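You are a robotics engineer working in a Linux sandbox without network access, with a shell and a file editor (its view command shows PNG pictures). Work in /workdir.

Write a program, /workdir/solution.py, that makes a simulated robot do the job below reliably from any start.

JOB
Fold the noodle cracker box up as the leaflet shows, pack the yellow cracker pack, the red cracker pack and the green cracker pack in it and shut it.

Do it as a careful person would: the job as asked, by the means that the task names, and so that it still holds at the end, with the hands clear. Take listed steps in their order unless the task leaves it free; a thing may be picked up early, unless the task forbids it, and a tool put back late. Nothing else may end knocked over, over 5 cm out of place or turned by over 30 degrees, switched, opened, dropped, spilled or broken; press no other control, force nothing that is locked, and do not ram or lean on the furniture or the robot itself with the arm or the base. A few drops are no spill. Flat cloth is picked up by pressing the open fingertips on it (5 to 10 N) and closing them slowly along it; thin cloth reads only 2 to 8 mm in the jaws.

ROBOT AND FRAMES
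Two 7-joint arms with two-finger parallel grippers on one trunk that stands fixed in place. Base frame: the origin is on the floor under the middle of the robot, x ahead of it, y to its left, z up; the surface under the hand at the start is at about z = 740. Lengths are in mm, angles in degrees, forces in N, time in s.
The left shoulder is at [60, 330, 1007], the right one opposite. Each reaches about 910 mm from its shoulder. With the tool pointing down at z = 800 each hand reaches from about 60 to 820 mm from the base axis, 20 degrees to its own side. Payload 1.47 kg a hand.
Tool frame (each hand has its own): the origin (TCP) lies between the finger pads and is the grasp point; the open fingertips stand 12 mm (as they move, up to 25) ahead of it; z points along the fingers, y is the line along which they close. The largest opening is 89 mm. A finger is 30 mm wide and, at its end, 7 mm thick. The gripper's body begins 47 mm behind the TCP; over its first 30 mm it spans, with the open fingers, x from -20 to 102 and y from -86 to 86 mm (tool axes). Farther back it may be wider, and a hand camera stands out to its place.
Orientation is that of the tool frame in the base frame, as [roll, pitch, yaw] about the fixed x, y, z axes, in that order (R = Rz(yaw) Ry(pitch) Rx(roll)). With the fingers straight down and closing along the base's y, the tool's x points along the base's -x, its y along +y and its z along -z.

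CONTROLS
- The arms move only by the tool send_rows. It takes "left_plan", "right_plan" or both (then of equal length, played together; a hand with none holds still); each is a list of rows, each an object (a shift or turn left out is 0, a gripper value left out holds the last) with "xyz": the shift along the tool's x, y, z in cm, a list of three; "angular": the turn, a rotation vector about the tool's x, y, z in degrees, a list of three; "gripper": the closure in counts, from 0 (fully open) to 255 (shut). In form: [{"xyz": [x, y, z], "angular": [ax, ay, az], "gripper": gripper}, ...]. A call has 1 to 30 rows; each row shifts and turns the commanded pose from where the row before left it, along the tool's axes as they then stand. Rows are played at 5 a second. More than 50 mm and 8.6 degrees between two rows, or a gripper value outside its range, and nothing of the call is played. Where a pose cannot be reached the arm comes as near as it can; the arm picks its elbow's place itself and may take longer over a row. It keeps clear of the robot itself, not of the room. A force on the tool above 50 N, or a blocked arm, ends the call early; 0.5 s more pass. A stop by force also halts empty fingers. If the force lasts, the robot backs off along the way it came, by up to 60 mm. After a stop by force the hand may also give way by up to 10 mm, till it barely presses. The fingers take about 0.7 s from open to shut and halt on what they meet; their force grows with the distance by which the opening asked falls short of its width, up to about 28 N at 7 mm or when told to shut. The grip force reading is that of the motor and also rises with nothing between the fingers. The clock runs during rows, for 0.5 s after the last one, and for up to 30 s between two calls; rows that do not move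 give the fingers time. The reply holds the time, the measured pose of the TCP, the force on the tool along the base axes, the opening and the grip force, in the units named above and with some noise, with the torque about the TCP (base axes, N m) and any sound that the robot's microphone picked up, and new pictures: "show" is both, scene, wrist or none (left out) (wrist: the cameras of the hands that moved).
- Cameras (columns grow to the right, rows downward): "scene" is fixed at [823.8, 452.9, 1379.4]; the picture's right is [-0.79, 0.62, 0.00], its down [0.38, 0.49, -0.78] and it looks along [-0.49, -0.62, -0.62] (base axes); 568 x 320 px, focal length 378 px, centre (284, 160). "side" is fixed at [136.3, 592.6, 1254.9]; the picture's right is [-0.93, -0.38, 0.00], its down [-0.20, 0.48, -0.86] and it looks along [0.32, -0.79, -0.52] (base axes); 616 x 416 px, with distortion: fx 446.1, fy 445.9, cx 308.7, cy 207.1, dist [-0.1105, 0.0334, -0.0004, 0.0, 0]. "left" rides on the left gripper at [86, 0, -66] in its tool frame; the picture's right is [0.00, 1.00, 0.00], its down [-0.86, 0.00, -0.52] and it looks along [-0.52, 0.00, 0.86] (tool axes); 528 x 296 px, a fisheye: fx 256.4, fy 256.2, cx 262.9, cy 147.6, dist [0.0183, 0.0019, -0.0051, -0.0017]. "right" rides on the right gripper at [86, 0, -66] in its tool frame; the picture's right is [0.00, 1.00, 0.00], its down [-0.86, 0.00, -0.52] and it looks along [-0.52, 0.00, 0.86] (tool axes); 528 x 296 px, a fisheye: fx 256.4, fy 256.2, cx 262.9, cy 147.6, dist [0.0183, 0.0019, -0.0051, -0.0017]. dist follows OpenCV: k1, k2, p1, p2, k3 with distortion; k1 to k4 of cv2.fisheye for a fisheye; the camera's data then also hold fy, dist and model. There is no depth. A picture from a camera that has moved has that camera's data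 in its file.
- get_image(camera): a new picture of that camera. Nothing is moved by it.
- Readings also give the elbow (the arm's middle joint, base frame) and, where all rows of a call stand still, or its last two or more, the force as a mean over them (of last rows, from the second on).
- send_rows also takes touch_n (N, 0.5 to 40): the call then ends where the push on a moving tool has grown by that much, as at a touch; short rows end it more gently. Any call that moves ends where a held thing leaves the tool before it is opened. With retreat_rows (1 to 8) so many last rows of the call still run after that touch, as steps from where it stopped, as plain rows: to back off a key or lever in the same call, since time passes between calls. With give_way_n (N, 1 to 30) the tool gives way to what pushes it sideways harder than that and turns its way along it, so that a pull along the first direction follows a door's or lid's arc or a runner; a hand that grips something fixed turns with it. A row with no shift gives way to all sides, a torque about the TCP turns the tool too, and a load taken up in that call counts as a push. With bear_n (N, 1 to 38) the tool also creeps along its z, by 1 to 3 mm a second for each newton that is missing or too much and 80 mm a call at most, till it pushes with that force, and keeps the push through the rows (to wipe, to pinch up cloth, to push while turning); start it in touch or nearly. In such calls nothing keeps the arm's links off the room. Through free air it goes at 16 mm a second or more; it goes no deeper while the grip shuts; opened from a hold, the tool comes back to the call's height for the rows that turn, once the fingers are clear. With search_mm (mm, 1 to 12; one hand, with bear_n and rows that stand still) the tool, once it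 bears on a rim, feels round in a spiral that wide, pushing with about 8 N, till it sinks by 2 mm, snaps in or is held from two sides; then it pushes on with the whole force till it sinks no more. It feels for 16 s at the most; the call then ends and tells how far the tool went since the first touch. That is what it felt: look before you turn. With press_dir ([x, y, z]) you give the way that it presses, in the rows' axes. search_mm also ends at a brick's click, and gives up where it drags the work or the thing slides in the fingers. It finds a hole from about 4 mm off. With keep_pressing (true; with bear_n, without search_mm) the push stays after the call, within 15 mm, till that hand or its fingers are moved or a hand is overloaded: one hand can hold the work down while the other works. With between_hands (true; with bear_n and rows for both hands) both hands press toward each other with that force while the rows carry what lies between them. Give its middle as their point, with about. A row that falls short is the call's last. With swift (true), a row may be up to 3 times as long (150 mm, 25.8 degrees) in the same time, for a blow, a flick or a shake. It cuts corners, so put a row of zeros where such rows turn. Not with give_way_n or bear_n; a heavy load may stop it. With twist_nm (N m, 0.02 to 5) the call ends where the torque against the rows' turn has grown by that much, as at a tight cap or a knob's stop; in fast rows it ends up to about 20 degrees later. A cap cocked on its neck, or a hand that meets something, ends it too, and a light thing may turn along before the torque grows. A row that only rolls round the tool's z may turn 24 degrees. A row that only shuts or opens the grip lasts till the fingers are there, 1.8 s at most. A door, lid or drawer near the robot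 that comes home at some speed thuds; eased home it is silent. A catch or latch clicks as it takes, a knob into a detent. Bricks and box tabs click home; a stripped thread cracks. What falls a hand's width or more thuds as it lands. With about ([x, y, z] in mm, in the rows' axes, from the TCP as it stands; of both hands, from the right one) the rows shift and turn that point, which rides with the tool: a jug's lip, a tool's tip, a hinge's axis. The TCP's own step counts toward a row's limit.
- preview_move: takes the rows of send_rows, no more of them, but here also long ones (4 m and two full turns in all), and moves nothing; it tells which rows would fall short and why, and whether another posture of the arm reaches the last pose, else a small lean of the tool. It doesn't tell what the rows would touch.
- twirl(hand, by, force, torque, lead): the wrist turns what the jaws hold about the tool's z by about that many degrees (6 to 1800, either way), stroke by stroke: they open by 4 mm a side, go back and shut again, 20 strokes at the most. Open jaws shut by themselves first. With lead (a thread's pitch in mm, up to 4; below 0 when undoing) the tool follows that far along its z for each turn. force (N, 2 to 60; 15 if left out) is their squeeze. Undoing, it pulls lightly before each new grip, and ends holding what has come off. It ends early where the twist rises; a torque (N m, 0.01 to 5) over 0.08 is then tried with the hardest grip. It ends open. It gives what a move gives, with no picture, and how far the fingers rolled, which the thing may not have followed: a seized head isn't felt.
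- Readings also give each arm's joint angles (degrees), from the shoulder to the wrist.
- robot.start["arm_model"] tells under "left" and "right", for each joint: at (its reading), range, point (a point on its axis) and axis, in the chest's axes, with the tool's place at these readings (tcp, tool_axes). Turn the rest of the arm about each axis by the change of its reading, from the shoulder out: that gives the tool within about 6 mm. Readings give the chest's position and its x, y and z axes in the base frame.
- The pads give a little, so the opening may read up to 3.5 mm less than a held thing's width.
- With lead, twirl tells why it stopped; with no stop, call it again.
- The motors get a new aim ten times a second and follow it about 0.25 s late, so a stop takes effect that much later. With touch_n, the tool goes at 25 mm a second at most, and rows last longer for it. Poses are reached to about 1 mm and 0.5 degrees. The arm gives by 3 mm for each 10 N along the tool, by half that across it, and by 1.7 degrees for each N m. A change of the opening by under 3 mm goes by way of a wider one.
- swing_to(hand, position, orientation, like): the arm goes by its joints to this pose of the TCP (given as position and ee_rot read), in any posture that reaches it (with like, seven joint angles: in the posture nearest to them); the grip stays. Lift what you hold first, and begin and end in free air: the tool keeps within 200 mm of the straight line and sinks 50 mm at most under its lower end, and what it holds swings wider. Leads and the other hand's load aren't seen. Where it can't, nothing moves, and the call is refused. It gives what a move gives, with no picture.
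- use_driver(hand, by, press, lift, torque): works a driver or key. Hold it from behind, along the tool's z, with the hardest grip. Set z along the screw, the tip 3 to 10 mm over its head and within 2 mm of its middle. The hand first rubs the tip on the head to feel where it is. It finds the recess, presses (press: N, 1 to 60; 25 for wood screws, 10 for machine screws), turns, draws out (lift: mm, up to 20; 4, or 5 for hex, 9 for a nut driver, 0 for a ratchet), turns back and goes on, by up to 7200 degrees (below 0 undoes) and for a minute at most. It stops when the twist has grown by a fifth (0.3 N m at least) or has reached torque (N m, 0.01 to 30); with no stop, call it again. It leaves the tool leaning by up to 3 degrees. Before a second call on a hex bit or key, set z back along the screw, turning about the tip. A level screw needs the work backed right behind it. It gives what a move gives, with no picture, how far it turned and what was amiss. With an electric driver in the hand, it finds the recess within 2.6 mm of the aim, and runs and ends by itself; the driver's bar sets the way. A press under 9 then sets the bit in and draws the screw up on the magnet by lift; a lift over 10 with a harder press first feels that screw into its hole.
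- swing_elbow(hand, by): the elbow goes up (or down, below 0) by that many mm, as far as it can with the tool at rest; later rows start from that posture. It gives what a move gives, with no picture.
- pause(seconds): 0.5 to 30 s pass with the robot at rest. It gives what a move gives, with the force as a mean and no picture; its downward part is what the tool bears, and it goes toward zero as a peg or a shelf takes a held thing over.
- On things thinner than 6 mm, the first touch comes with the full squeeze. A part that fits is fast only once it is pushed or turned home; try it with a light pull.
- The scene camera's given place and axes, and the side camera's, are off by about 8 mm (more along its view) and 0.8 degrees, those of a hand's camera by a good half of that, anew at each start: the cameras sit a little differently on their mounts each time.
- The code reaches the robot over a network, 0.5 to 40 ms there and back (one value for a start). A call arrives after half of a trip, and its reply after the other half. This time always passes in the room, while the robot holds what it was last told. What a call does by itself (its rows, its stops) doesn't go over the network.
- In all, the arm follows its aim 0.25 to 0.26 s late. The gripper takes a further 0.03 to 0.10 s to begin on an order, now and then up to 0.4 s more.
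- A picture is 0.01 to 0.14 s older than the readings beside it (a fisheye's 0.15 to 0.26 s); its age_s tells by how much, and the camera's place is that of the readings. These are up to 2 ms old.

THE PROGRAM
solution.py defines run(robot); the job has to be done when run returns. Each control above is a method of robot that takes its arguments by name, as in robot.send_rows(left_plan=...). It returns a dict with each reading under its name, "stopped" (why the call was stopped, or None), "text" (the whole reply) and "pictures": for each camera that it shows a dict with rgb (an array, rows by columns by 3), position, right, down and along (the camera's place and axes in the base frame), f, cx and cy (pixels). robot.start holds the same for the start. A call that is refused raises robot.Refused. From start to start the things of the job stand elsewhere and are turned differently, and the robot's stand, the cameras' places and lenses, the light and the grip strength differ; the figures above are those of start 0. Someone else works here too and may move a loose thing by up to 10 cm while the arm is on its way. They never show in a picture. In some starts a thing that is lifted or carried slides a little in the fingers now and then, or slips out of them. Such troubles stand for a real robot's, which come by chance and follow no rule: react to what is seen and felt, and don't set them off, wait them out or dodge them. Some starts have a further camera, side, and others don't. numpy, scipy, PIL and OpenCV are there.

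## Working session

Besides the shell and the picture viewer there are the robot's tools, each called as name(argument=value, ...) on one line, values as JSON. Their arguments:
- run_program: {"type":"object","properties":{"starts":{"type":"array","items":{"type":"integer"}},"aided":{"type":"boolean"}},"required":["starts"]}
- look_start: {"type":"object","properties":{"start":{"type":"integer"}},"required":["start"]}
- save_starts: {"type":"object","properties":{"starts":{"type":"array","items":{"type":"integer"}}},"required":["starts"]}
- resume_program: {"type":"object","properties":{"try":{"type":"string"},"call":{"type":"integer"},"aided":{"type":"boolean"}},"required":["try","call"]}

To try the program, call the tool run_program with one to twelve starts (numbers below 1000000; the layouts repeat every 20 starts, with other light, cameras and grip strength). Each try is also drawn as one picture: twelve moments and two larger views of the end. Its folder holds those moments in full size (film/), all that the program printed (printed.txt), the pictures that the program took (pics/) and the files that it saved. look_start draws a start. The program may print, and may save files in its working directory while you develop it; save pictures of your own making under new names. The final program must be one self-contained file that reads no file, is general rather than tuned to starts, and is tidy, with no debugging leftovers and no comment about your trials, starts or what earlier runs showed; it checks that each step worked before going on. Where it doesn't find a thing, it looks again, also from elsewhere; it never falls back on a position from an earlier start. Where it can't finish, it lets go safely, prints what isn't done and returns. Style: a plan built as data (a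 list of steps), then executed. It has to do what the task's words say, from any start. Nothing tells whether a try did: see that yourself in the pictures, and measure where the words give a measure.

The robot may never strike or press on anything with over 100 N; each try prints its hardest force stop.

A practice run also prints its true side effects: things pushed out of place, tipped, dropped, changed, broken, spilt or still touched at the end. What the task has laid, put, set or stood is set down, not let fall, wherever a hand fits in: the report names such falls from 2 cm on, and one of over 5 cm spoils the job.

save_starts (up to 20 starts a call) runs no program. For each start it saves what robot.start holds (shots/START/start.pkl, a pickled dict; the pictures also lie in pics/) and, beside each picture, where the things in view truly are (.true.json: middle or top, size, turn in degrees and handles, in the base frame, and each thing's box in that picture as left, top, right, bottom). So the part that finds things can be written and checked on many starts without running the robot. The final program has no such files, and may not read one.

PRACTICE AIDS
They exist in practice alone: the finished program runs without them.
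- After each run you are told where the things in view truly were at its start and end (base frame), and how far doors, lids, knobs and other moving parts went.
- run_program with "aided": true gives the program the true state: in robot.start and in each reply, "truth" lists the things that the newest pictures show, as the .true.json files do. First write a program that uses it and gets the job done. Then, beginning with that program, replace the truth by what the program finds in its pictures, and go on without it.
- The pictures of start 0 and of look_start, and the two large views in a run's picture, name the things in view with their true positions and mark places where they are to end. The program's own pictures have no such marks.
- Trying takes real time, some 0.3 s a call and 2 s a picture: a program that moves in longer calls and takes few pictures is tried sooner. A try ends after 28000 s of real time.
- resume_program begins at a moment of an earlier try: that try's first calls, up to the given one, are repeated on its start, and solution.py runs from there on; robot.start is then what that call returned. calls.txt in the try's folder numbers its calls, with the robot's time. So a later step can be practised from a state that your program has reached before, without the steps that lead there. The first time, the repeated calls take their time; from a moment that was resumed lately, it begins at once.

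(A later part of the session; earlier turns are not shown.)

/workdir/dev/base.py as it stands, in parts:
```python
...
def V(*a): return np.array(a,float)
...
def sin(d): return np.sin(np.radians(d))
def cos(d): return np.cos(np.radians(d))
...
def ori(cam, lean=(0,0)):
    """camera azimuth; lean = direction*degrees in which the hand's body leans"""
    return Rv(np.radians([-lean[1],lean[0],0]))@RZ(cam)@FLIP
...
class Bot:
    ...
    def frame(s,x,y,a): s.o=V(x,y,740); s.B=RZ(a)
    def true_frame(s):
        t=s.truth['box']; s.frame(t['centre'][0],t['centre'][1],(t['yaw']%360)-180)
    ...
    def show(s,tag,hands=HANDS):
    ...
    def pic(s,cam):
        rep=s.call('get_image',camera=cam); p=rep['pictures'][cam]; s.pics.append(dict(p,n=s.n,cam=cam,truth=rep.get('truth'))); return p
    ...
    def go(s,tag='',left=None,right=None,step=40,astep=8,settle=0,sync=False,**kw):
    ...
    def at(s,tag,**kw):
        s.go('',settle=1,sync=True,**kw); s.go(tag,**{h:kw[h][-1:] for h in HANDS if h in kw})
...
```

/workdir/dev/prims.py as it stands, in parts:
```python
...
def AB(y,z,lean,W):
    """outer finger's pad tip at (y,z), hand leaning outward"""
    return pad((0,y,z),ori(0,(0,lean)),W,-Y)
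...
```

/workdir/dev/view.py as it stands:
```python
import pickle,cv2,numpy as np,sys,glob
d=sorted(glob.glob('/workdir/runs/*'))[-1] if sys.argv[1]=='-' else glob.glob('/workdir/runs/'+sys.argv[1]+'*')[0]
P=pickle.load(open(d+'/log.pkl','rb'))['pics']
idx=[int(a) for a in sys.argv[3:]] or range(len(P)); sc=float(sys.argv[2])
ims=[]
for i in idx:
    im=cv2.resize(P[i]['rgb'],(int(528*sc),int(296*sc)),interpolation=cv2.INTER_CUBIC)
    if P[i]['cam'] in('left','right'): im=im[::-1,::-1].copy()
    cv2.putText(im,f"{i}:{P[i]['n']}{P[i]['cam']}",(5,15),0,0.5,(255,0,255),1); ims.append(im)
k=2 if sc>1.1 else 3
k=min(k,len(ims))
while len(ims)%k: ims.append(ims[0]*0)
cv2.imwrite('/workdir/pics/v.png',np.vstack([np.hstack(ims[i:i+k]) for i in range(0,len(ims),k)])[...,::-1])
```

```bash
cd /workdir && cat dev/prims.py && cat dev/e7.py && cat dev/e9.py && cat r.sh
```

```text
Z=V(0,0,1); X=V(1,0,0); Y=V(0,1,0)
def drag(b,h,x,y,a,cam=0,at=(0,0),W=60):
    R=ori(cam); pt=V(*at,3)
    b.at('',**{h:[(pt+Z*30,R,W),(pt+Z*3,R,W)]})
    b.call('send_rows',**{h+'_plan':[{}]*6},bear_n=12); b.cp[h],b.cR[h]=b.p[h].copy(),b.R[h].copy(); b.show('press',(h,))
    t=b.ctip(h); b.frame(x,y,a)
    b.go('drag',**{h:[(t,R,W)]},step=8,astep=2.5,bear_n=12,sync=True)
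    b.up(h,40)
def radial(b,h):
    d=b.p[h][:2]-SH[h]; return b.B.T@V(*unit(d),0)
def catch(b,h,o,out,L,cam,W=70,N=12,z0=0.3):
    R=ori(cam,3*out[:2]); P=lambda r,z:pad(o+out*r+Z*z,R,W,-out)
    zt=lambda:b.tip(h)[2]-(P(0,0)[0][2])
    b.at('',**{h:[P(L+7,25),P(L+7,3)]},step=25)
    b.at('low',**{h:[P(L+5,z0)]},step=3)
    r=L-4; k=-0.25*(radial(b,h)@out); z=z0+(z0-zt())+k*3
    for i in range(5):
        b.go('push',**{h:[P(r,z)]},step=3); f=(b.B.T@b.F[h])@out
        if f>N-2: break
        d=min(4,(N-f)/1.8); r-=d; z+=k*d+min(0.8,max(0,z0-zt()))
    return P,r,z
def arc(b,h,P,r,z,L,angles,tag='arc'):
    b.go(tag,**{h:[P(L*cos(t)-(L-r)*cos(t/2),z+L*sin(t)) for t in angles]},step=5)
def lift(b,h,o,out,L,cam):
    for tries in range(4):
        if not any('pressing' in k for k in b.last): raise RuntimeError('hold lost')
        P,r,z=catch(b,h,o,out,L,cam,N=12 if tries!=1 else 10)
        arc(b,h,P,r,z,L,(4,8,14,20,28,35,42)+(() if tries else (50,)),f'arc{tries}')
        if tries and (b.B.T@b.F[h])@out>2.5: return P
        b.go('',**{h:[P(L-6,40),P(L+7,36)]}); b.true_frame()
    raise RuntimeError('lift')
def overfold(b,h,P,th,hold=3,d=0):
    b.go('up',**{h:[P(d+18,35),P(d-1.5,35)]},step=8)
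    ways=[]
    for t in list(range(110,int(th)-10,20))+[th]: ways.append(P(d+34*cos(t),3+34*sin(t)))
    b.go('over',**{h:ways},step=8,settle=int(hold*5))
    b.go('off',**{h:[P(d-5,38),P(d+25,40),P(d+30,75)]},step=20)
def side(b,h,sg,cam,y):
    P=lift(b,h,V(sg*101.5,y,0),sg*X,48.3,cam)
    overfold(b,h,P,138)
def ear(b,h,sg,end,a,cam0,Wend=12):
    """sg: side (+1 far), end: +1 front, -1 back"""
    u=V(sg*cos(a),0,sin(a)); n=V(-sg*sin(a),0,cos(a)); p=V(0,end,0); o=V(sg*101.5,83.3*end,1.5); turn=sg*end
    def way(psi,W,hh=22,gap=0):
        d=p*cos(psi)+n*sin(psi)
        A=o-25*p-n*(2+gap+15*cos(psi))+u*hh
        return (A+d*W/2,ori(cam0+turn*psi,(sg*(90-a),0)),W)
    b.at('',**{h:[way(-50,58,85,5),way(-50,58,60,5)]})
    b.go('ear',**{h:[way(-50,58,22,5),way(-25,56,22,3)]+[way(psi,W) for psi,W in ((0,57),(20,58),(45,56),(70,44),(90,Wend))]},step=12,settle=3)
    b.go('open',**{h:[way(90,Wend+4,40,1),way(90,Wend+4,85,1)]},step=20)

def AB(y,z,lean,W):
    """outer finger's pad tip at (y,z), hand leaning outward"""
    return pad((0,y,z),ori(0,(0,lean)),W,-Y)
def raise_front(b,h):
    def pin(t,W): 
        l=t/3; return (V(0,86.5+55.4*cos(t)-18*sin(l),1.5+55.4*sin(t)+18*cos(l)),ori(0,(0,-l)),W)
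    b.at('',**{h:[(V(0,150,75),ori(0),60),(V(0,148,19.5),ori(0),60)]},step=20)
    b.go('pinch',**{h:[pin(0,30),pin(0,0)]},step=4,settle=2)
    b.go('pull',**{h:[pin(t,0) for t in (10,20,30,40,50,60)]},step=8)
    b.go('let go',**{h:[pin(45,0),pin(30,0),pin(30,70)]},step=8,settle=2)
    b.go('behind',**{h:[AB(148,55,3,70),AB(146,17,3,70)]},step=15)
    b.go('up',**{h:[AB(86.5+55.4*cos(t),55.4*sin(t)-9,3,70) for t in (28,36,44,52)]+[AB(108,37,3,70),AB(90.5,36,3,70)]},step=8)
def roll(b,h):
    b.go('lean',**{h:[AB(91.5,36,52,72)]},step=8)
    for y,z,l,W in ((91.5,36,52,50),(91.5,35,36,39.5),(91,33,21,31.4),(90.5,30,7,22.7),(89.5,25.4,0,17.5),(88,24,0,10)):
        b.go('roll',**{h:[AB(y,z,l,W)]},step=4,astep=5)
        if b.F[h][2]>18: b.pic(h); raise RuntimeError('jam')
def crease(b,h,o,out,cam,th,hold=3,r=39):
    """press a standing wall over to th degrees, judged by the fingertip's height"""
    R=ori(cam,3*out[:2]); P=lambda x,z,W:pad(o+out*x+Z*z,R,W,-out)
    T=lambda t,W,dz=0:P(r*cos(t)+1.5*sin(t),1.5+r*sin(t)-1.5*cos(t)+dz,W)
    b.go('',**{h:[P(-1.5,36,70),T(110,50),T(125,34),T(140,30),T(th,30)]},step=6)
    dz=0; want=T(th,30)[0][2]
    for i in range(2):
        e=b.tip(h)[2]-want
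        if e<1 or b.F[h][2]>33: break
        dz-=min(e,5); b.go('press',**{h:[T(th,30,dz)]},step=2)
    b.wait(hold); b.show('held',(h,))
    b.go('off',**{h:[T(140,30),T(115,34),P(0,40,50),P(25,42,60),P(30,75,60)]},step=15)
def main(b):
    b.true_frame()
    b.go('',left=[((55,45,100),ori(80),0)],right=[((-120,0,100),ori(-90),70)])
    b.hold('left',(55,45,3),ori(80))
    side(b,'right',-1,-90,10)
    b.up('left',100); b.true_frame()
    b.go('',left=[((120,40,110),ori(90),70)],right=[((-55,-50,110),ori(-90),0)])
    b.hold('right',(-55,-50,3),ori(-90))
    side(b,'left',1,90,10)
    b.up('right',70); b.true_frame()
    b.go('',left=[((130,90,110),ori(0),60)])
    b.hold('right',(15,-58,3),ori(-90,(0,-12)))
    ear(b,'left',1,1,74,0)
    b.go('',left=[((-130,90,110),ori(0),60)])
    ear(b,'left',-1,1,74,0)
    b.at('',left=[((0,150,200),ori(0),70)]); b.pic('left'); b.show('ears'); b.true_frame()
def main(b):
    b.true_frame()
    for sg,th in ((1,155),(-1,155)):
        o=V(sg*101.5,35,0); out=sg*X; R=ori(90,3*out[:2])
        b.at('',left=[pad(o+out*28+Z*90,R,70,-out)]); b.pic('left')
        b.go('',left=[pad(o+out*28+Z*36,R,70,-out)])
        crease(b,'left',o,out,90,th,5)
        b.up('left',30)
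    b.go('',left=[((130,90,110),ori(0),60)]); b.pic('left'); b.true_frame()
    ear(b,'left',1,1,85,0,30)
    b.go('',left=[((-130,90,110),ori(0),60)])
    ear(b,'left',-1,1,85,0,30)
    b.at('',left=[((0,150,120),ori(0),70)]); b.pic('left'); b.wait(); b.show('ears'); b.true_frame()
    P=lift(b,'left',V(0,140,0),Y,48,0)
    overfold(b,'left',P,148,1,2)
    b.pic('left'); b.true_frame()
    raise_front(b,'left'); b.pic('left')
    roll(b,'left'); b.pic('left')
    b.go('squeeze',left=[AB(85,24,0,4)],settle=2)
    b.go('down',left=[AB(85,19,0,4)],step=2,settle=2)
    b.go('open',left=[AB(92,24,0,24),AB(92,80,0,24)],step=15,settle=2)
    b.at('',left=[((0,60,150),ori(0),70)]); b.pic('left'); b.show('end')
#!/bin/bash
cd /workdir; date +%T; cat $(ls -d runs/* | tail -1)/log.txt; tail -n 8 $(ls -d runs/* | tail -1)/printed.txt; python3 dev/view.py - ${1:-1.1} 2>/dev/null
```

```bash
cd /workdir && cat runs/022_start1/log.txt | tail -50; ls runs/022_start1 runs/022_start1/pics; cat dev/view.py dev/h.py dev/cam.py dev/maps.py
```

```text
  6  130s press    L[57.3 33.7 25.3] F[ 3.2  2.8 11.4] w31 box[ 1.  -0.1  1. ]-0/0 RS=74 LS=143 LFE=-17 LBE=-17
  7  131s press    L[58.9 33.7 22.3] F[ 5.3  1.9 11.8] w32 box[ 1.  -0.1  1. ]-0/0 RS=74 LS=146 LFE=-25 LBE=-25
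  8  137s held     L[57.1 33.6 20.3] F[ 4.8  2.  11.7] w32 box[ 0.9 -1.1  1. ]-0/0 RS=74 LS=150 LFE=-40 LBE=-40
  9  139s off      L[102.7  35.3  77. ] F[ 0.1 -0.4 -0.8] w60 box[ 0.9 -1.1  1. ]-0/0 RS=74 LS=88 LFE=-17 LBE=-17
 16  148s press    L[-53.8  34.5  23.7] F[-5.3  6.8 14.9] w31 box[ 0.9 -1.1  1. ]-0/0 RS=146 LS=88 RFE=-24 LFE=-17 RBE=-24 LBE=-17
 17  148s press    L[-53.8  34.5  21.3] F[-5.6  8.6 15.9] w31 box[ 0.9 -1.1  1. ]-0/0 RS=149 LS=88 RFE=-35 LFE=-17 RBE=-35 LBE=-17
 18  154s held     L[-52.3  34.1  16.3] F[-3.   3.6 10. ] w30 box[ 0.9 -1.1  1. ]-0/0 RS=158 LS=88 RFE=-68 LFE=-17 RBE=-68 LBE=-17
 19  156s off      L[-102.4   35.    76. ] F[-0.4 -0.1 -0.7] w60 box[ 0.9 -1.1  1. ]-0/0 RS=92 LS=88 RFE=-35 LFE?-17 RBE=-35 LBE=-17
 25  170s ear      L[90.6 58.2 24.7] F[0.4 0.4 0. ] w30 box[ 1.  -0.1  1. ]-0/0 RS=92 LS=85 RFE?-35 LFE=146 RBE=-35 LBE=-17
 26  172s open     L[94.9 57.7 88.1] F[-0.9  0.2 -0.7] w34 box[ 1.  -0.1  1. ]-0/0 RS=92 LS=83 RFE?-35 LFE=78 RBE=-35 LBE=-17
 30  186s ear      L[-90.5  56.7  25.7] F[ 0.4  0.2 -0. ] w30 box[ 1.  -0.1  1. ]-0/0 RS=86 LS=83 RFE=149 LFE=78 RBE=-35 LBE=-17
 31  187s open     L[-95.1  58.5  89.1] F[ 0.4  0.6 -0.2] w34 box[ 1.  -0.1  1. ]-0/0 RS=82 LS=83 RFE=78 LFE=78 RBE=-35 LBE=-17
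 35  192s ears     L[ -0.3 149.8 120.9] F[ 0.4 -0.1  0.2] w70 R[ 16.6 -58.3   5. ] F[-1.9  0.5 23.3] w0 box[ 1.  -0.1  1. ]-0/0 RS=82 LS=83 RFE=78 LFE=78 RBE=-35 LBE=-17
 39  197s low      L[  0.  157.5   2.4] F[ 0.3 -1.5  1.3] w70 box[0. 0. 1.]-0/0 RS=82 LS=83 RFE=78 LFE=78 RBE=-35 LBE=-17
 40  198s push     L[ -1.  151.4   2.2] F[-1.7  4.7  2.5] w72 box[0. 0. 1.]-0/0 RS=82 LS=83 RFE=78 LFE=78 RBE=-35 LBE=-17
 41  200s push     L[ -0.5 150.7   1.8] F[-3.1 10.7  4.3] w72 box[0. 0. 1.]-0/0 RS=82 LS=83 RFE=78 LFE=78 RBE=-35 LBE=-17
    (held-thing stop, going on)
 43  204s arc0     L[  1.  131.8  42.4] F[-1.9  8.4  3.2] w72 box[ 0.7 -2.1  1. ]-1/0 RS=82 LS=83 RFE=78 LFE=78 FW=3 WT=33 IW=15 RBE=-35 LBE=-17
 48  209s low      L[  0.1 158.2   2.8] F[ 0.7 -1.5  2.1] w70 box[0. 0. 1.]-0/0 RS=82 LS=83 RFE=78 LFE=78 WT=12 IW=1 RBE=-35 LBE=-17
 49  210s push     L[  0.6 151.5   2.3] F[0.  2.  4.1] w70 box[0. 0. 1.]-0/0 RS=82 LS=83 RFE=78 LFE=78 WT=12 IW=1 RBE=-35 LBE=-17
 50  211s push     L[  1.  150.4   2.1] F[0.4 6.1 3.9] w71 box[0. 0. 1.]-0/0 RS=82 LS=83 RFE=78 LFE=78 WT=11 IW=1 RBE=-35 LBE=-17
 51  212s push     L[  1.  150.    1.9] F[ 0.  10.8  4.5] w72 box[0. 0. 1.]-0/0 RS=82 LS=83 RFE=78 LFE=78 WT=12 IW=1 RBE=-35 LBE=-17
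 52  215s arc1     L[  0.8 136.9  33.2] F[-0.2  6.5  1.9] w71 box[0. 0. 1.]-0/0 RS=82 LS=83 RFE=78 LFE=78 FW=6 WT=29 IW=11 RBE=-35 LBE=-17
 53  216s up       L[  0.5 108.5  36.9] F[1.1 2.6 1.3] w70 box[0. 0. 1.]-0/0 RS=82 LS=83 RFE=78 LFE=78 FW=5 WT=64 IW=12 RBE=-35 LBE=-17
 54  219s over     L[ 0.2 80.6 24. ] F[-0.6  2.4  4.2] w70 box[0. 0. 1.]-0/0 RS=82 LS=83 RFE=81 LFE=81 WT=126 IW=10 RBE=-35 LBE=-17
 55  220s off      L[  0.1 138.3  75.5] F[ 1.2  1.4 -0.4] w70 box[0. 0. 1.]-0/0 RS=82 LS=83 RFE=78 LFE=78 FW=1 WT=65 IW=2 RBE=-35 LBE=-17
 59  225s pinch    L[  1.  136.8  22.1] F[ 0.5 -5.8  0.1] w3 box[1.1 0.9 1. ]-0/0 RS=82 LS=83 RFE=78 LFE=78 FW=2 WT=80 IW=8 RBE=-35 LBE=-17
 60  228s pull     L[  0.9 111.1  65.4] F[ 0.9  4.1 -1.1] w3 box[0.1 1.  6. ]-0/3 RS=85 LS=85 RFE=83 LFE=82 FW=47 WT=62 IW=-1 RBE=-35 LBE=-17 BW=3
 61  230s let go   L[  0.9 130.7  48.2] F[-0.4  0.2 -0.2] w69 box[0.1 1.  1. ]-0/0 RS=85 LS=85 RFE=78 LFE=78 FW=20 WT=66 IW=2 RBE=-35 LBE=-17
 62  232s behind   L[  0.5 110.6  19.6] F[-0.4 -1.2 -0.2] w69 box[0.1 1.  1. ]-0/0 RS=85 LS=85 RFE=78 LFE=78 FW=20 WT=66 IW=2 RBE=-35 LBE=-17
 63  235s up       L[ 1.2 55.1 41.5] F[-0.5  3.5  2.2] w71 box[1.1 0.9 1. ]-0/0 RS=83 LS=82 RFE=94 LFE=94 FW=88 WT=61 IW=2 RBE=-35 LBE=-17
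 65  237s lean     L[ 1.5 69.8 65.6] F[-0.6  3.3 -0.7] w73 box[1.1 0.9 2. ]-0/0 RS=83 LS=82 RFE=88 LFE=88 FW=83 WT=61 IW=2 RBE=-35 LBE=-17
 66  238s roll     L[ 1.2 76.5 56.8] F[ 1.   2.  -1.6] w51 box[1.1 0.9 2. ]-0/0 RS=83 LS=82 RFE=88 LFE=88 FW=83 WT=61 IW=2 RBE=-35 LBE=-17
 67  240s roll     L[ 0.6 75.8 47.8] F[1.2 1.2 0. ] w39 box[1.1 0.9 1. ]-0/0 RS=86 LS=86 RFE=90 LFE=90 FW=84 WT=77 IW=4 RBE=-35 LBE=-17
    (held-thing stop, going on)
 69  243s roll     L[ 0.3 75.5 40.1] F[-0.3 -0.5  3.9] w32 box[1.1 0.9 1. ]-0/0 RS=90 LS=90 RFE=89 LFE=90 FW=87 WT=96 IW=6 RBE=-35 LBE=-17
 70  244s roll     L[ 0.5 78.9 35.3] F[-3.7  5.4 10. ] w22 box[1.1 0.9 1. ]-0/0 RS=90 LS=90 RFE=90 LFE=90 FW=88 WT=98 IW=35 RBE=-35 LBE=-17
 71  245s roll     L[ 0.7 80.2 33.9] F[-3.7  8.4 15.9] w19 box[1.1 0.9 1. ]-0/0 RS=90 LS=90 RFE=90 LFE=90 FW=89 WT=98 IW=46 RBE=-35 LBE=-17
 72  245s roll     L[ 0.7 81.4 31.7] F[-3.   5.1 14.5] w16 box[1.1 0.9 1. ]-0/0 RS=90 LS=90 RFE=90 LFE=90 FW=89 WT=98 IW=61 RBE=-35 LBE=-17
 74  246s squeeze  L[ 0.8 81.4 31.7] F[-2.7  5.6 14.6] w16 box[1.1 0.9 1. ]-0/0 RS=90 LS=90 RFE=90 LFE=90 FW=89 WT=98 IW=61 RBE=-35 LBE=-17
 75  248s down     L[ 0.8 81.3 31.6] F[-4.4 10.9 24. ] w16 box[1.1 0.9 1. ]-0/0 RS=90 LS=90 RFE=90 LFE=90 FW=89 WT=97 IW=61 RBE=-35 LBE=-17
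 76  250s open     L[ 0.6 79.1 79. ] F[0.2 0.1 0.2] w24 box[1.1 0.9 1. ]-0/0 RS=90 LS=88 RFE=87 LFE=85 FW=50 WT=66 IW=32 RBE=-35 LBE=-17
 79  252s end      L[  0.6  60.1 150.4] F[0.3 0.6 0. ] w69 R[ 16.9 -57.1   5. ] F[-2.3 -1.7 25.9] w0 box[1.1 0.9 1. ]-0/0 RS=90 LS=88 RFE=87 LFE=85 FW=50 WT=66 IW=32 RBE=-35 LBE=-17
runs/022_start1:
calls.txt
film
film.png
log.pkl
log.txt
pics
printed.txt
solution.py

runs/022_start1/pics:
110_left.json
110_left.png
122_left.json
122_left.png
133_left.json
133_left.png
148_left.json
148_left.png
172_left.json
172_left.png
181_left.json
181_left.png
191_left.json
191_left.png
198_left.json
198_left.png
import pickle,cv2,numpy as np,sys,glob
d=sorted(glob.glob('/workdir/runs/*'))[-1] if sys.argv[1]=='-' else glob.glob('/workdir/runs/'+sys.argv[1]+'*')[0]
P=pickle.load(open(d+'/log.pkl','rb'))['pics']
idx=[int(a) for a in sys.argv[3:]] or range(len(P)); sc=float(sys.argv[2])
ims=[]
for i in idx:
    im=cv2.resize(P[i]['rgb'],(int(528*sc),int(296*sc)),interpolation=cv2.INTER_CUBIC)
    if P[i]['cam'] in('left','right'): im=im[::-1,::-1].copy()
    cv2.putText(im,f"{i}:{P[i]['n']}{P[i]['cam']}",(5,15),0,0.5,(255,0,255),1); ims.append(im)
k=2 if sc>1.1 else 3
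k=min(k,len(ims))
while len(ims)%k: ims.append(ims[0]*0)
cv2.imwrite('/workdir/pics/v.png',np.vstack([np.hstack(ims[i:i+k]) for i in range(0,len(ims),k)])[...,::-1])
import pickle,glob,sys,numpy as np
np.set_printoptions(suppress=True,precision=1,linewidth=200)
d=sorted(glob.glob('/workdir/runs/*'))[-1] if sys.argv[1]=='-' else glob.glob('/workdir/runs/'+sys.argv[1]+'*')[0]
H=pickle.load(open(d+'/log.pkl','rb'))['hist']; h=sys.argv[2]
for i in range(int(sys.argv[3]),int(sys.argv[4])+1):
    r=H[i-1]
    if h+'_position' not in r: continue
    print(i,r['clock'],r[h+'_position'],r[h+'_ee_rot'],'F',r[h+'_wrist_force'],'T',r[h+'_torque'],'w',r[h+'_grip_width'],r[h+'_grip_force'],{k:v for k,v in r.items() if ('press' in k or 'sound' in k or 'hear' in k or k=='stopped') and v})
import numpy as np, cv2
def project(pic, P):
    P=np.asarray(P,float); d=P-np.asarray(pic['position'])
    x=d@np.asarray(pic['right']); y=d@np.asarray(pic['down']); z=d@np.asarray(pic['along'])
    f=pic['f']; fy=pic.get('fy',f); m=pic.get('model'); k=pic.get('dist')
    if m=='fisheye':
        r=np.hypot(x,y)+1e-9; t=np.arctan2(r,z); t2=t*t
        td=t*(1+t2*(k[0]+t2*(k[1]+t2*(k[2]+t2*k[3]))))
        td=np.where(t>1.35,10,td)
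        a=x/r*td; b=y/r*td
    else:
        z=np.where(z>1,z,1e-3); a=x/z; b=y/z
        if m=='radial':
            r2=a*a+b*b; s=1+r2*(k[0]+r2*(k[1]+r2*k[4]))
            a,b=a*s+2*k[2]*a*b+k[3]*(r2+2*a*a), b*s+k[2]*(r2+2*b*b)+2*k[3]*a*b
    return np.stack([f*a+pic['cx'],fy*b+pic['cy']],-1)
def ortho(pic,o,ex,ey,xr,yr,res):
    xs=np.arange(xr[0],xr[1],res); ys=np.arange(yr[0],yr[1],res)
    P=np.asarray(o,float)+xs[None,:,None]*np.asarray(ex)+ys[:,None,None]*np.asarray(ey)
    uv=project(pic,P).astype(np.float32)
    return cv2.remap(np.ascontiguousarray(pic['rgb']),uv[...,0]-0.0,uv[...,1]-0.0,cv2.INTER_CUBIC)
import json,glob,numpy as np,cv2,pickle
OUT=np.array([(101.5,-86.5),(103,-137),(140,-137),(148,-118),(150,-83),(150,83),(148,125),(136,142),(101,142),(99,188),(-99,188),(-101,142),(-136,142),(-148,125),(-150,83),(-150,-83),(-148,-118),(-140,-137),(-97,-137),(-137,-178),(-137,-275),(-97,-290),(-92,-298),(-80,-339),(80,-339),(92,-298),(97,-290),(137,-275),(137,-178),(97,-137)])
def things(n):
    T={}
    for f in glob.glob(f'/workdir/shots/{n}/pics/*.true.json'):
        for t in json.load(open(f))['things']:
            if 'size' in t and 'centre' in t: T[(t['name'],tuple(t['centre']))]=t
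    return list(T.values())
def R(a): a=np.radians(a); return np.array([[np.cos(a),-np.sin(a)],[np.sin(a),np.cos(a)]])
if __name__=='__main__':
    ims=[]
    for n in range(20):
        im=np.full((300,420,3),255,np.uint8); s=0.33
        px=lambda P:np.int32(np.c_[200-np.array(P)[:,1]*s,290-(np.array(P)[:,0]-50)*s])
        for x in range(200,900,100): cv2.polylines(im,[px([(x,-700),(x,700)])],0,(225,225,225))
        for y in range(-600,700,100): cv2.polylines(im,[px([(100,y),(900,y)])],0,(225,225,225) if y else (150,150,150))
        txt=str(n)
        for t in things(n):
            c=np.array(t['centre'][:2]); h=np.array(t['size'][:2])/2
            if t['name']=='noodle cracker box':
                a=t['yaw']%360-180; cv2.polylines(im,[px(OUT@R(a).T+c)],1,(30,90,160),1); txt+=f' {c[0]:.0f},{c[1]:.0f},{a:.0f}'
            col={'yellow':(0,200,230),'red':(0,0,220),'green':(0,160,0)}.get(t['name'].split()[0],(90,90,90)) if 'pack' in t['name'] else (90,90,90)
            cv2.polylines(im,[px((np.array([(1,1),(1,-1),(-1,-1),(-1,1)])*h)@R(t['yaw']).T+c)],1,col,2 if 'pack' in t['name'] else 1)
        cv2.putText(im,txt,(3,295),0,0.5,(0,0,0),1); cv2.rectangle(im,(0,0),(419,299),(0,0,0)); ims.append(im)
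    cv2.imwrite('/workdir/pics/maps.png',np.vstack([np.hstack(ims[i:i+4]) for i in range(0,20,4)]))
```

View /workdir/start0/pics/000_scene.png

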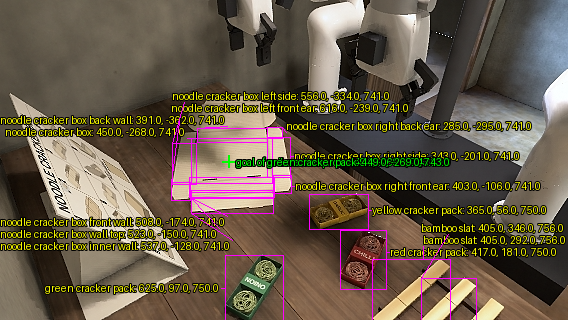

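```bash
cd /workdir && python3 dev/view.py 022 1.5 4 5 6 7; python3 dev/h.py 022 left 66 76; python3 - <<'E'
import pickle
H=pickle.load(open('/workdir/runs/022_start1/log.pkl','rb'))['hist']
import json
for t in H[71]['truth']: print(json.dumps(t))
E
```

```text
66 238.3 [386.3, -135.2, 810.7] [128.1, -0.2, 6.1] F [0.8, 2.1, -1.6] T [0.09, -0.01, 0.01] w 50.8 1.5 {'right_still pressing with': 24}
67 240.3 [386.3, -139.5, 807.3] [144.1, 0.2, 6.0] F [1.1, 1.3, 0.0] T [0.06, -0.06, -0.01] w 39.2 1.9 {'right_still pressing with': 24}
68 242.0 [386.3, -144.8, 805.4] [158.7, 0.0, 6.1] F [-0.5, 2.3, 3.5] T [-0.02, -0.03, 0.1] w 34.3 2.7 {'stopped': 'stopped in row 4 (left hand): the held thing left the tool; the commanded pose is now the measured one', 'right_still pressing with': 24}
69 242.7 [386.6, -145.0, 803.1] [158.9, 0.2, 6.0] F [-0.2, -0.5, 3.9] T [-0.07, -0.04, 0.06] w 31.8 2.1 {'right_still pressing with': 24}
70 243.8 [386.9, -147.4, 800.3] [172.9, -0.1, 6.2] F [-4.2, 5.0, 10.0] T [0.17, -0.07, 0.06] w 21.9 18.8 {'right_still pressing with': 24}
71 244.7 [387.4, -149.0, 799.1] [179.6, 0.2, 6.2] F [-4.6, 8.0, 15.9] T [0.11, 0.06, 0.01] w 19.2 8.3 {'right_still pressing with': 24}
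72 245.4 [387.2, -147.9, 796.9] [179.9, 0.0, 6.2] F [-3.5, 4.8, 14.5] T [0.04, 0.12, -0.04] w 16.0 18.2 {'right_still pressing with': 24}
74 246.5 [387.3, -147.9, 796.9] [179.8, 0.0, 6.2] F [-3.2, 4.7, 15.3] T [0.05, 0.14, -0.01] w 16.0 18.2 {'right_still pressing with': 24}
75 248.0 [387.3, -148.0, 796.8] [179.8, 0.0, 6.2] F [-6.0, 10.5, 24.0] T [0.13, 0.12, -0.03] w 16.0 17.8 {'right_still pressing with': 24}
76 249.9 [387.4, -150.3, 844.1] [180.0, 0.1, 5.8] F [-0.9, -0.1, 0.3] T [0.02, 0.0, -0.02] w 23.9 0.0 {'right_still pressing with': 24}
{"name": "noodle cracker box", "centre": [396.0, -228.0, 741.0], "size": [203.0, 173.0, 3.0], "yaw": -174.0, "tilt": 0, "foot_top_z": [740.0, 743.0]}
{"name": "yellow cracker pack", "centre": [407.0, 53.0, 750.0], "size": [125.0, 52.0, 20.0], "yaw": 23.0, "tilt": 0, "foot_top_z": [740.0, 760.0]}
{"name": "noodle cracker box inside", "top": [396.0, -230.0, 743.0], "size": [176.0, 136.0], "yaw": -174.0}
{"name": "red cracker pack", "centre": [385.0, 191.0, 750.0], "size": [125.0, 52.0, 20.0], "yaw": -15.0, "tilt": 0, "foot_top_z": [740.0, 760.0]}
{"name": "green cracker pack", "centre": [566.0, 61.0, 750.0], "size": [125.0, 52.0, 20.0], "yaw": -132.0, "tilt": 0, "foot_top_z": [740.0, 760.0]}
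{"name": "noodle cracker box wall top", "centre": [387.0, -145.0, 789.0], "moves": "turns", "axis": [0.99, 0.11, 0.0], "pivot": [386.0, -141.0, 789.0], "now": 97.5, "shut_open": [90.0, 0.0]}
{"name": "noodle cracker box inner wall", "centre": [388.0, -157.0, 767.0], "handles": [[389.0, -163.0, 752.0]], "moves": "turns", "axis": [0.99, 0.11, 0.0], "pivot": [387.0, -148.0, 789.0], "now": 60.7, "shut_open": [90.0, 0.0]}
{"name": "noodle cracker box front wall", "centre": [386.0, -142.0, 766.0], "moves": "turns", "axis": [0.99, 0.11, 0.0], "pivot": [386.0, -142.0, 741.0], "now": 89.0, "shut_open": [90.0, 0.0]}
{"name": "noodle cracker box back wall", "centre": [408.0, -338.0, 741.0], "moves": "turns", "axis": [-0.99, -0.11, 0.0], "pivot": [405.0, -314.0, 741.0], "now": 0.2, "shut_open": [90.0, 0.0]}
{"name": "noodle cracker box left front ear", "centre": [458.0, -137.0, 765.0], "handles": [[436.0, -140.0, 756.0]], "moves": "turns", "axis": [0.0, 0.0, 1.0], "pivot": [487.0, -134.0, 766.0], "now": 89.7, "shut_open": [90.0, 0.0]}
{"name": "noodle cracker box right front ear", "centre": [315.0, -153.0, 765.0], "handles": [[337.0, -150.0, 761.0]], "moves": "turns", "axis": [0.0, 0.0, -1.0], "pivot": [286.0, -156.0, 766.0], "now": 89.7, "shut_open": [90.0, 0.0]}
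{"name": "noodle cracker box left back ear", "centre": [516.0, -324.0, 765.0], "handles": [[524.0, -343.0, 756.0]], "moves": "turns", "axis": [0.0, 0.0, -1.0], "pivot": [506.0, -300.0, 766.0], "now": -16.9, "shut_open": [90.0, 0.0]}
{"name": "noodle cracker box left side", "centre": [496.0, -217.0, 766.0], "moves": "turns", "axis": [0.11, -0.99, 0.0], "pivot": [497.0, -217.0, 741.0], "now": 90.2, "shut_open": [90.0, 0.0]}
{"name": "noodle cracker box right side", "centre": [295.0, -239.0, 766.0], "moves": "turns", "axis": [-0.11, 0.99, 0.0], "pivot": [295.0, -239.0, 741.0], "now": 90.3, "shut_open": [90.0, 0.0]}
{"name": "noodle cracker box right back ear", "centre": [291.0, -345.0, 765.0], "handles": [[281.0, -363.0, 761.0]], "moves": "turns", "axis": [0.0, 0.0, 1.0], "pivot": [304.0, -322.0, 766.0], "now": -35.3, "shut_open": [90.0, 0.0]}
{"name": "noodle cracker box lid", "centre": [419.0, -443.0, 742.0], "moves": "turns", "axis": [-0.99, -0.11, 0.0], "pivot": [410.0, -362.0, 742.0], "now": -0.2, "shut_open": [90.0, 0.0]}
```

View /workdir/pics/v.png

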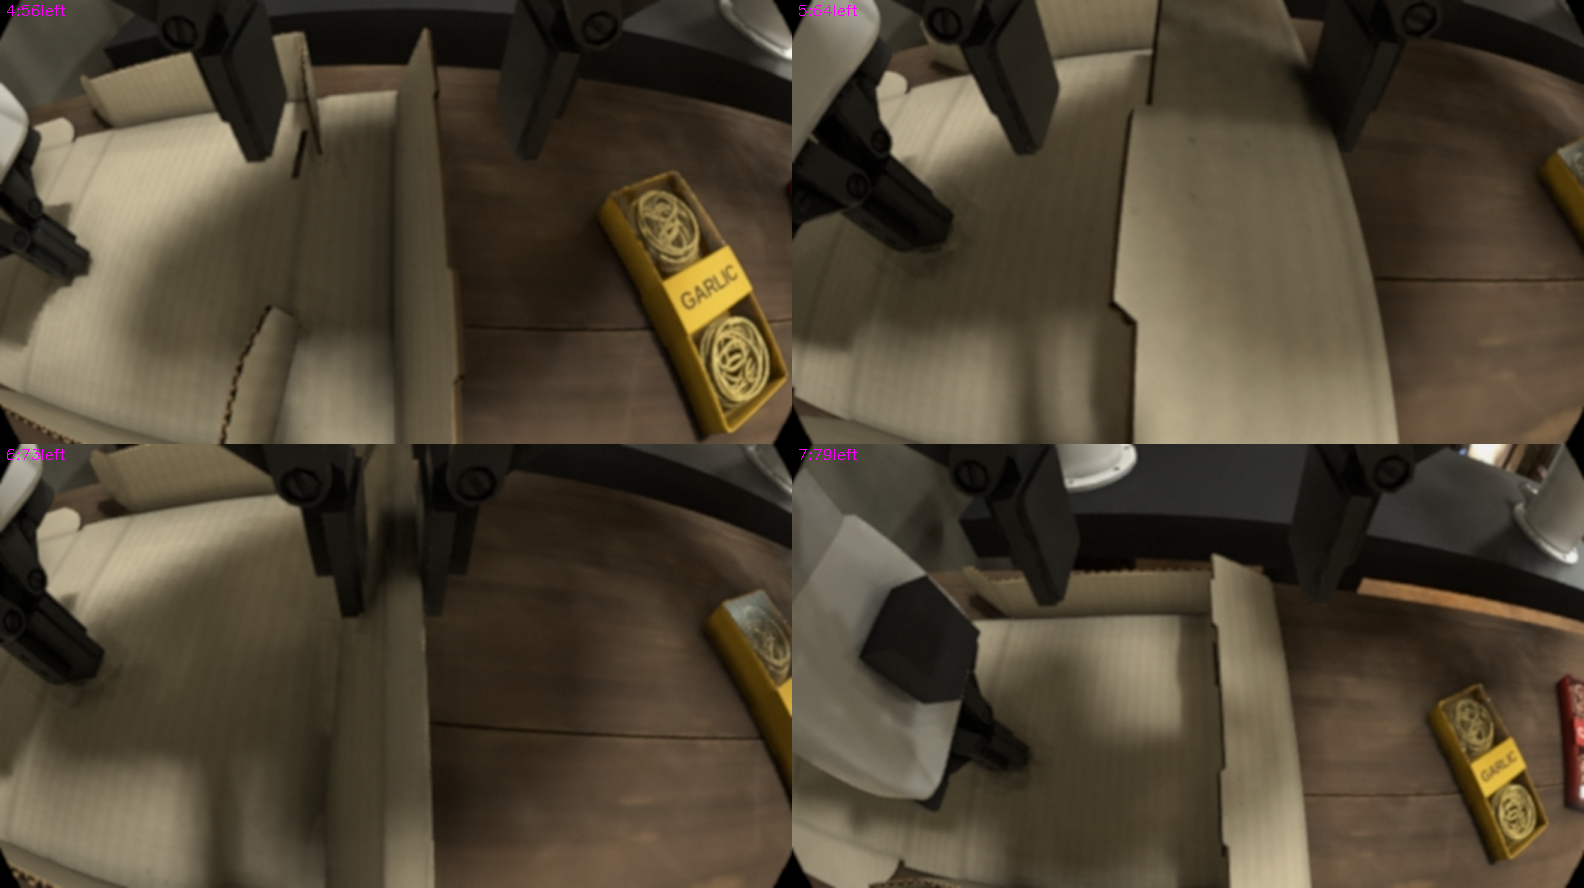

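```bash
cd /workdir && sed -n 144,154p runs/022_start1/calls.txt | cut -c1-200; cat > dev/e10.py <<'E'
def rollway(phi,s,lean,yo=89.0,h3=(80.0,49.5)):
    T=V(h3[0]+s*cos(phi)+1.0*sin(phi),h3[1]+s*sin(phi)-1.0*cos(phi))
    W=(yo-T[0])/cos(lean); return AB(yo,T[1]-W*sin(lean),lean,W)
def main(b):
    b.true_frame(); b.frame(395.6,-228.3,6.2); b.show('start'); h='left'
    b.go('lean',left=[AB(91,38,30,72)],step=8); 
    b.go('lean',left=[AB(91,36,42,72)],step=8); 
    for phi,s,l in ((150,36,42),(170,36,30),(190,36,18),(210,36,8),(230,36,0),(245,36,0),(255,36,0),(263,36,0),(270,36,0)):
        b.go(f'roll{phi}',left=[rollway(phi,s,l)],step=4,astep=5)
    b.pic(h)
    b.go('squeeze',left=[AB(83,14,0,0)],settle=3); b.pic(h)
    b.go('open',left=[AB(92,24,0,24),AB(92,80,0,24)],step=15,settle=2)
    b.at('',left=[((0,60,150),ori(0),70)]); b.pic('left'); b.show('end')
E
cat dev/base.py dev/prims.py dev/e10.py > solution.py
```

```text
144 227.7 s send_rows
145 230.0 s send_rows
146 231.5 s send_rows
147 234.6 s send_rows
148 234.6 s get_image
149 237.0 s send_rows
150 238.3 s send_rows
151 240.3 s send_rows
152 242.0 s send_rows
153 242.7 s send_rows
154 243.8 s send_rows
```

resume_program(try="022_start1", call=147, aided=true)

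```text
start 1: the program ran to its end; ended at 255 s after 18 calls; force stops 0; side effects: gift box is still touched; picture: runs/023_start1/film.png
truly, at the start (base frame, mm): noodle cracker box middle [388.0, -211.0, 741.0], turned -177.0 degrees; yellow cracker pack middle [407.0, 53.0, 750.0], turned 23.0 degrees; noodle cracker box inside top [388.0, -213.0, 743.0], turned -177.0 degrees; red cracker pack middle [385.0, 191.0, 750.0], turned -15.0 degrees; green cracker pack middle [566.0, 61.0, 750.0], turned -132.0 degrees; bamboo slat middle [405.0, 292.0, 756.0], turned 0.0 degrees; dowel cap middle [550.0, 330.0, 749.0], turned 90.0 degrees; bamboo slat middle [405.0, 346.0, 756.0], turned 0.0 degrees; dowel cap middle [605.0, 330.0, 749.0], turned 90.0 degrees; dowel cap middle [550.0, 385.0, 749.0], turned 90.0 degrees; bamboo slat middle [405.0, 400.0, 756.0], turned 0.0 degrees; dowel cap middle [605.0, 385.0, 749.0], turned 90.0 degrees; bamboo slat middle [405.0, 454.0, 756.0], turned 0.0 degrees; noodle cracker box front wall middle [382.0, -101.0, 741.0], turned to -0.0 degrees (shut 90.0, open 0.0); noodle cracker box left side middle [513.0, -205.0, 741.0], turned to 0.0 degrees (shut 90.0, open 0.0); noodle cracker box wall top middle [380.0, -73.0, 741.0], turned to -0.0 degrees (shut 90.0, open 0.0)
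truly, at the end (base frame, mm): noodle cracker box middle [396.0, -228.0, 741.0], turned -174.0 degrees; yellow cracker pack middle [407.0, 53.0, 750.0], turned 23.0 degrees; noodle cracker box inside top [396.0, -230.0, 743.0], turned -174.0 degrees; red cracker pack middle [385.0, 191.0, 750.0], turned -15.0 degrees; green cracker pack middle [566.0, 61.0, 750.0], turned -132.0 degrees; noodle cracker box back wall middle [408.0, -338.0, 742.0], turned to 0.3 degrees (shut 90.0, open 0.0); noodle cracker box left back ear middle [517.0, -324.0, 765.0], turned to -16.9 degrees (shut 90.0, open 0.0); noodle cracker box left side middle [498.0, -217.0, 766.0], turned to 87.6 degrees (shut 90.0, open 0.0); noodle cracker box inner wall middle [385.0, -134.0, 796.0], turned to 34.7 degrees (shut 90.0, open 0.0); noodle cracker box right side middle [295.0, -239.0, 766.0], turned to 90.2 degrees (shut 90.0, open 0.0); noodle cracker box right back ear middle [291.0, -345.0, 765.0], turned to -35.3 degrees (shut 90.0, open 0.0); noodle cracker box wall top middle [383.0, -112.0, 781.0], turned to 66.4 degrees (shut 90.0, open 0.0); noodle cracker box front wall middle [385.0, -126.0, 760.0], turned to 49.4 degrees (shut 90.0, open 0.0); noodle cracker box lid middle [419.0, -443.0, 742.0], turned to -0.4 degrees (shut 90.0, open 0.0); noodle cracker box left front ear middle [459.0, -135.0, 767.0], turned to 85.1 degrees (shut 90.0, open 0.0); noodle cracker box right front ear middle [315.0, -152.0, 765.0], turned to 87.3 degrees (shut 90.0, open 0.0)
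truly, parts that move: noodle cracker box front wall turns from 90 (shut) to 0 (open) degrees: -0 at the start, -0.1 to 88.8 on the way, 49.4 at the end; noodle cracker box left side turns from 90 (shut) to 0 (open) degrees: 0 at the start, 0 to 149.8 on the way, 87.6 at the end; noodle cracker box wall top turns from 90 (shut) to 0 (open) degrees: -0 at the start, -0 to 126 on the way, 66.4 at the end; noodle cracker box back wall turns from 90 (shut) to 0 (open) degrees: 0.2 at the start, 0.2 to 3.1 on the way, 0.3 at the end; noodle cracker box left back ear turns from 90 (shut) to 0 (open) degrees: 0.2 at the start, -39.9 to 0.2 on the way, -16.9 at the end; noodle cracker box left front ear turns from 90 (shut) to 0 (open) degrees: 0 at the start, -40 to 145.9 on the way, 85.1 at the end; noodle cracker box right back ear turns from 90 (shut) to 0 (open) degrees: 0 at the start, -68 to 0 on the way, -35.3 at the end; noodle cracker box right side turns from 90 (shut) to 0 (open) degrees: 73.5 at the start, 73.5 to 157.6 on the way, 90.2 at the end
```

```bash
cd /workdir && ./r.sh 1.3
```

```text
07:28:49
  0  235s start    L[ 1.  54.5 41.5] F[-1.3  2.9  2.4] w71 R[ 15.9 -57.7   5.2] F[-0.9 -1.6 26.2] w0 box[0.4 0.3 1. ]-0/0 RS=83 LS=82 RFE=94 LFE=94 FW=88 WT=61 IW=2 RBE=-35 LBE=-17
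  1  236s lean     L[-0.2 60.6 54.9] F[0.8 4.  0. ] w73 box[0.4 0.3 1. ]-0/0 RS=83 LS=82 RFE=88 LFE=88 FW=84 WT=61 IW=2 RBE=-35 LBE=-17
  2  237s lean     L[-0.4 65.6 58. ] F[0.2 3.3 0.2] w73 box[0.4 0.3 1. ]-0/0 RS=83 LS=82 RFE=88 LFE=88 FW=81 WT=61 IW=2 RBE=-35 LBE=-17
  3  239s roll150  L[-0.2 73.6 52.2] F[-2.5 10.4  6.8] w59 box[0.4 0.3 1. ]-0/0 RS=83 LS=83 RFE=87 LFE=87 FW=75 WT=75 IW=3 RBE=-35 LBE=-17
  4  240s roll170  L[-0.1 70.5 46.4] F[-1.3  8.7  9.4] w56 box[0.4 0.3 1. ]-0/0 RS=86 LS=86 RFE=88 LFE=89 FW=77 WT=84 IW=6 RBE=-35 LBE=-17
  5  242s roll190  L[ 0.1 68.8 40.7] F[-0.8  9.8  9.8] w54 box[0.4 0.3 1. ]-0/0 RS=89 LS=89 RFE=89 LFE=89 FW=78 WT=94 IW=8 RBE=-35 LBE=-17
  6  244s roll210  L[ 0.2 68.6 36.3] F[-1.6  5.9 12.4] w52 box[0.4 0.3 1. ]-0/0 RS=90 LS=90 RFE=90 LFE=91 FW=80 WT=86 IW=26 RBE=-35 LBE=-17
  7  245s roll230  L[ 0.2 69.1 26.1] F[ 2.8 -1.6  3.3] w47 box[0.4 0.3 1. ]-0/0 RS=90 LS=91 RFE=89 LFE=89 FW=84 WT=79 IW=48 RBE=-35 LBE=-17
  8  247s roll245  L[-0.4 75.6 16.6] F[1.7 1.5 2.4] w27 box[0.4 0.3 1. ]-0/0 RS=90 LS=91 RFE=90 LFE=90 FW=89 WT=98 IW=54 RBE=-35 LBE=-17
  9  248s roll255  L[-0.4 77.8 16.5] F[-0.9  4.4  6.9] w22 box[0.4 0.3 1. ]-0/0 RS=90 LS=91 RFE=90 LFE=90 FW=89 WT=97 IW=62 RBE=-35 LBE=-17
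 10  249s roll263  L[-0.5 78.  16.5] F[ 0.3 -0.2  5.9] w22 box[0.4 0.3 1. ]-0/0 RS=90 LS=91 RFE=90 LFE=90 FW=89 WT=96 IW=63 RBE=-35 LBE=-17
 11  250s roll270  L[-0.5 78.  16.6] F[ 2.1 -4.9  4. ] w22 box[0.4 0.3 1. ]-0/0 RS=90 LS=91 RFE=90 LFE=90 FW=89 WT=95 IW=64 RBE=-35 LBE=-17
 13  251s squeeze  L[-0.5 78.1 16.4] F[ 0.7 -2.5  5.8] w21 box[0.4 0.3 1. ]-0/0 RS=90 LS=91 RFE=90 LFE=90 FW=89 WT=95 IW=65 RBE=-35 LBE=-17
 15  253s open     L[-1.3 79.1 77.6] F[ 0.  -0.3  0. ] w24 box[0.4 0.3 1. ]-0/0 RS=90 LS=88 RFE=87 LFE=85 FW=49 WT=66 IW=35 RBE=-35 LBE=-17
 18  255s end      L[  0.3  59.6 149.5] F[-0.3  1.4  0.1] w69 R[ 16.1 -57.7   5.2] F[-1.2 -2.3 24.1] w0 box[0.4 0.3 1. ]-0/0 RS=90 LS=88 RFE=87 LFE=85 FW=49 WT=66 IW=35 RBE=-35 LBE=-17
```

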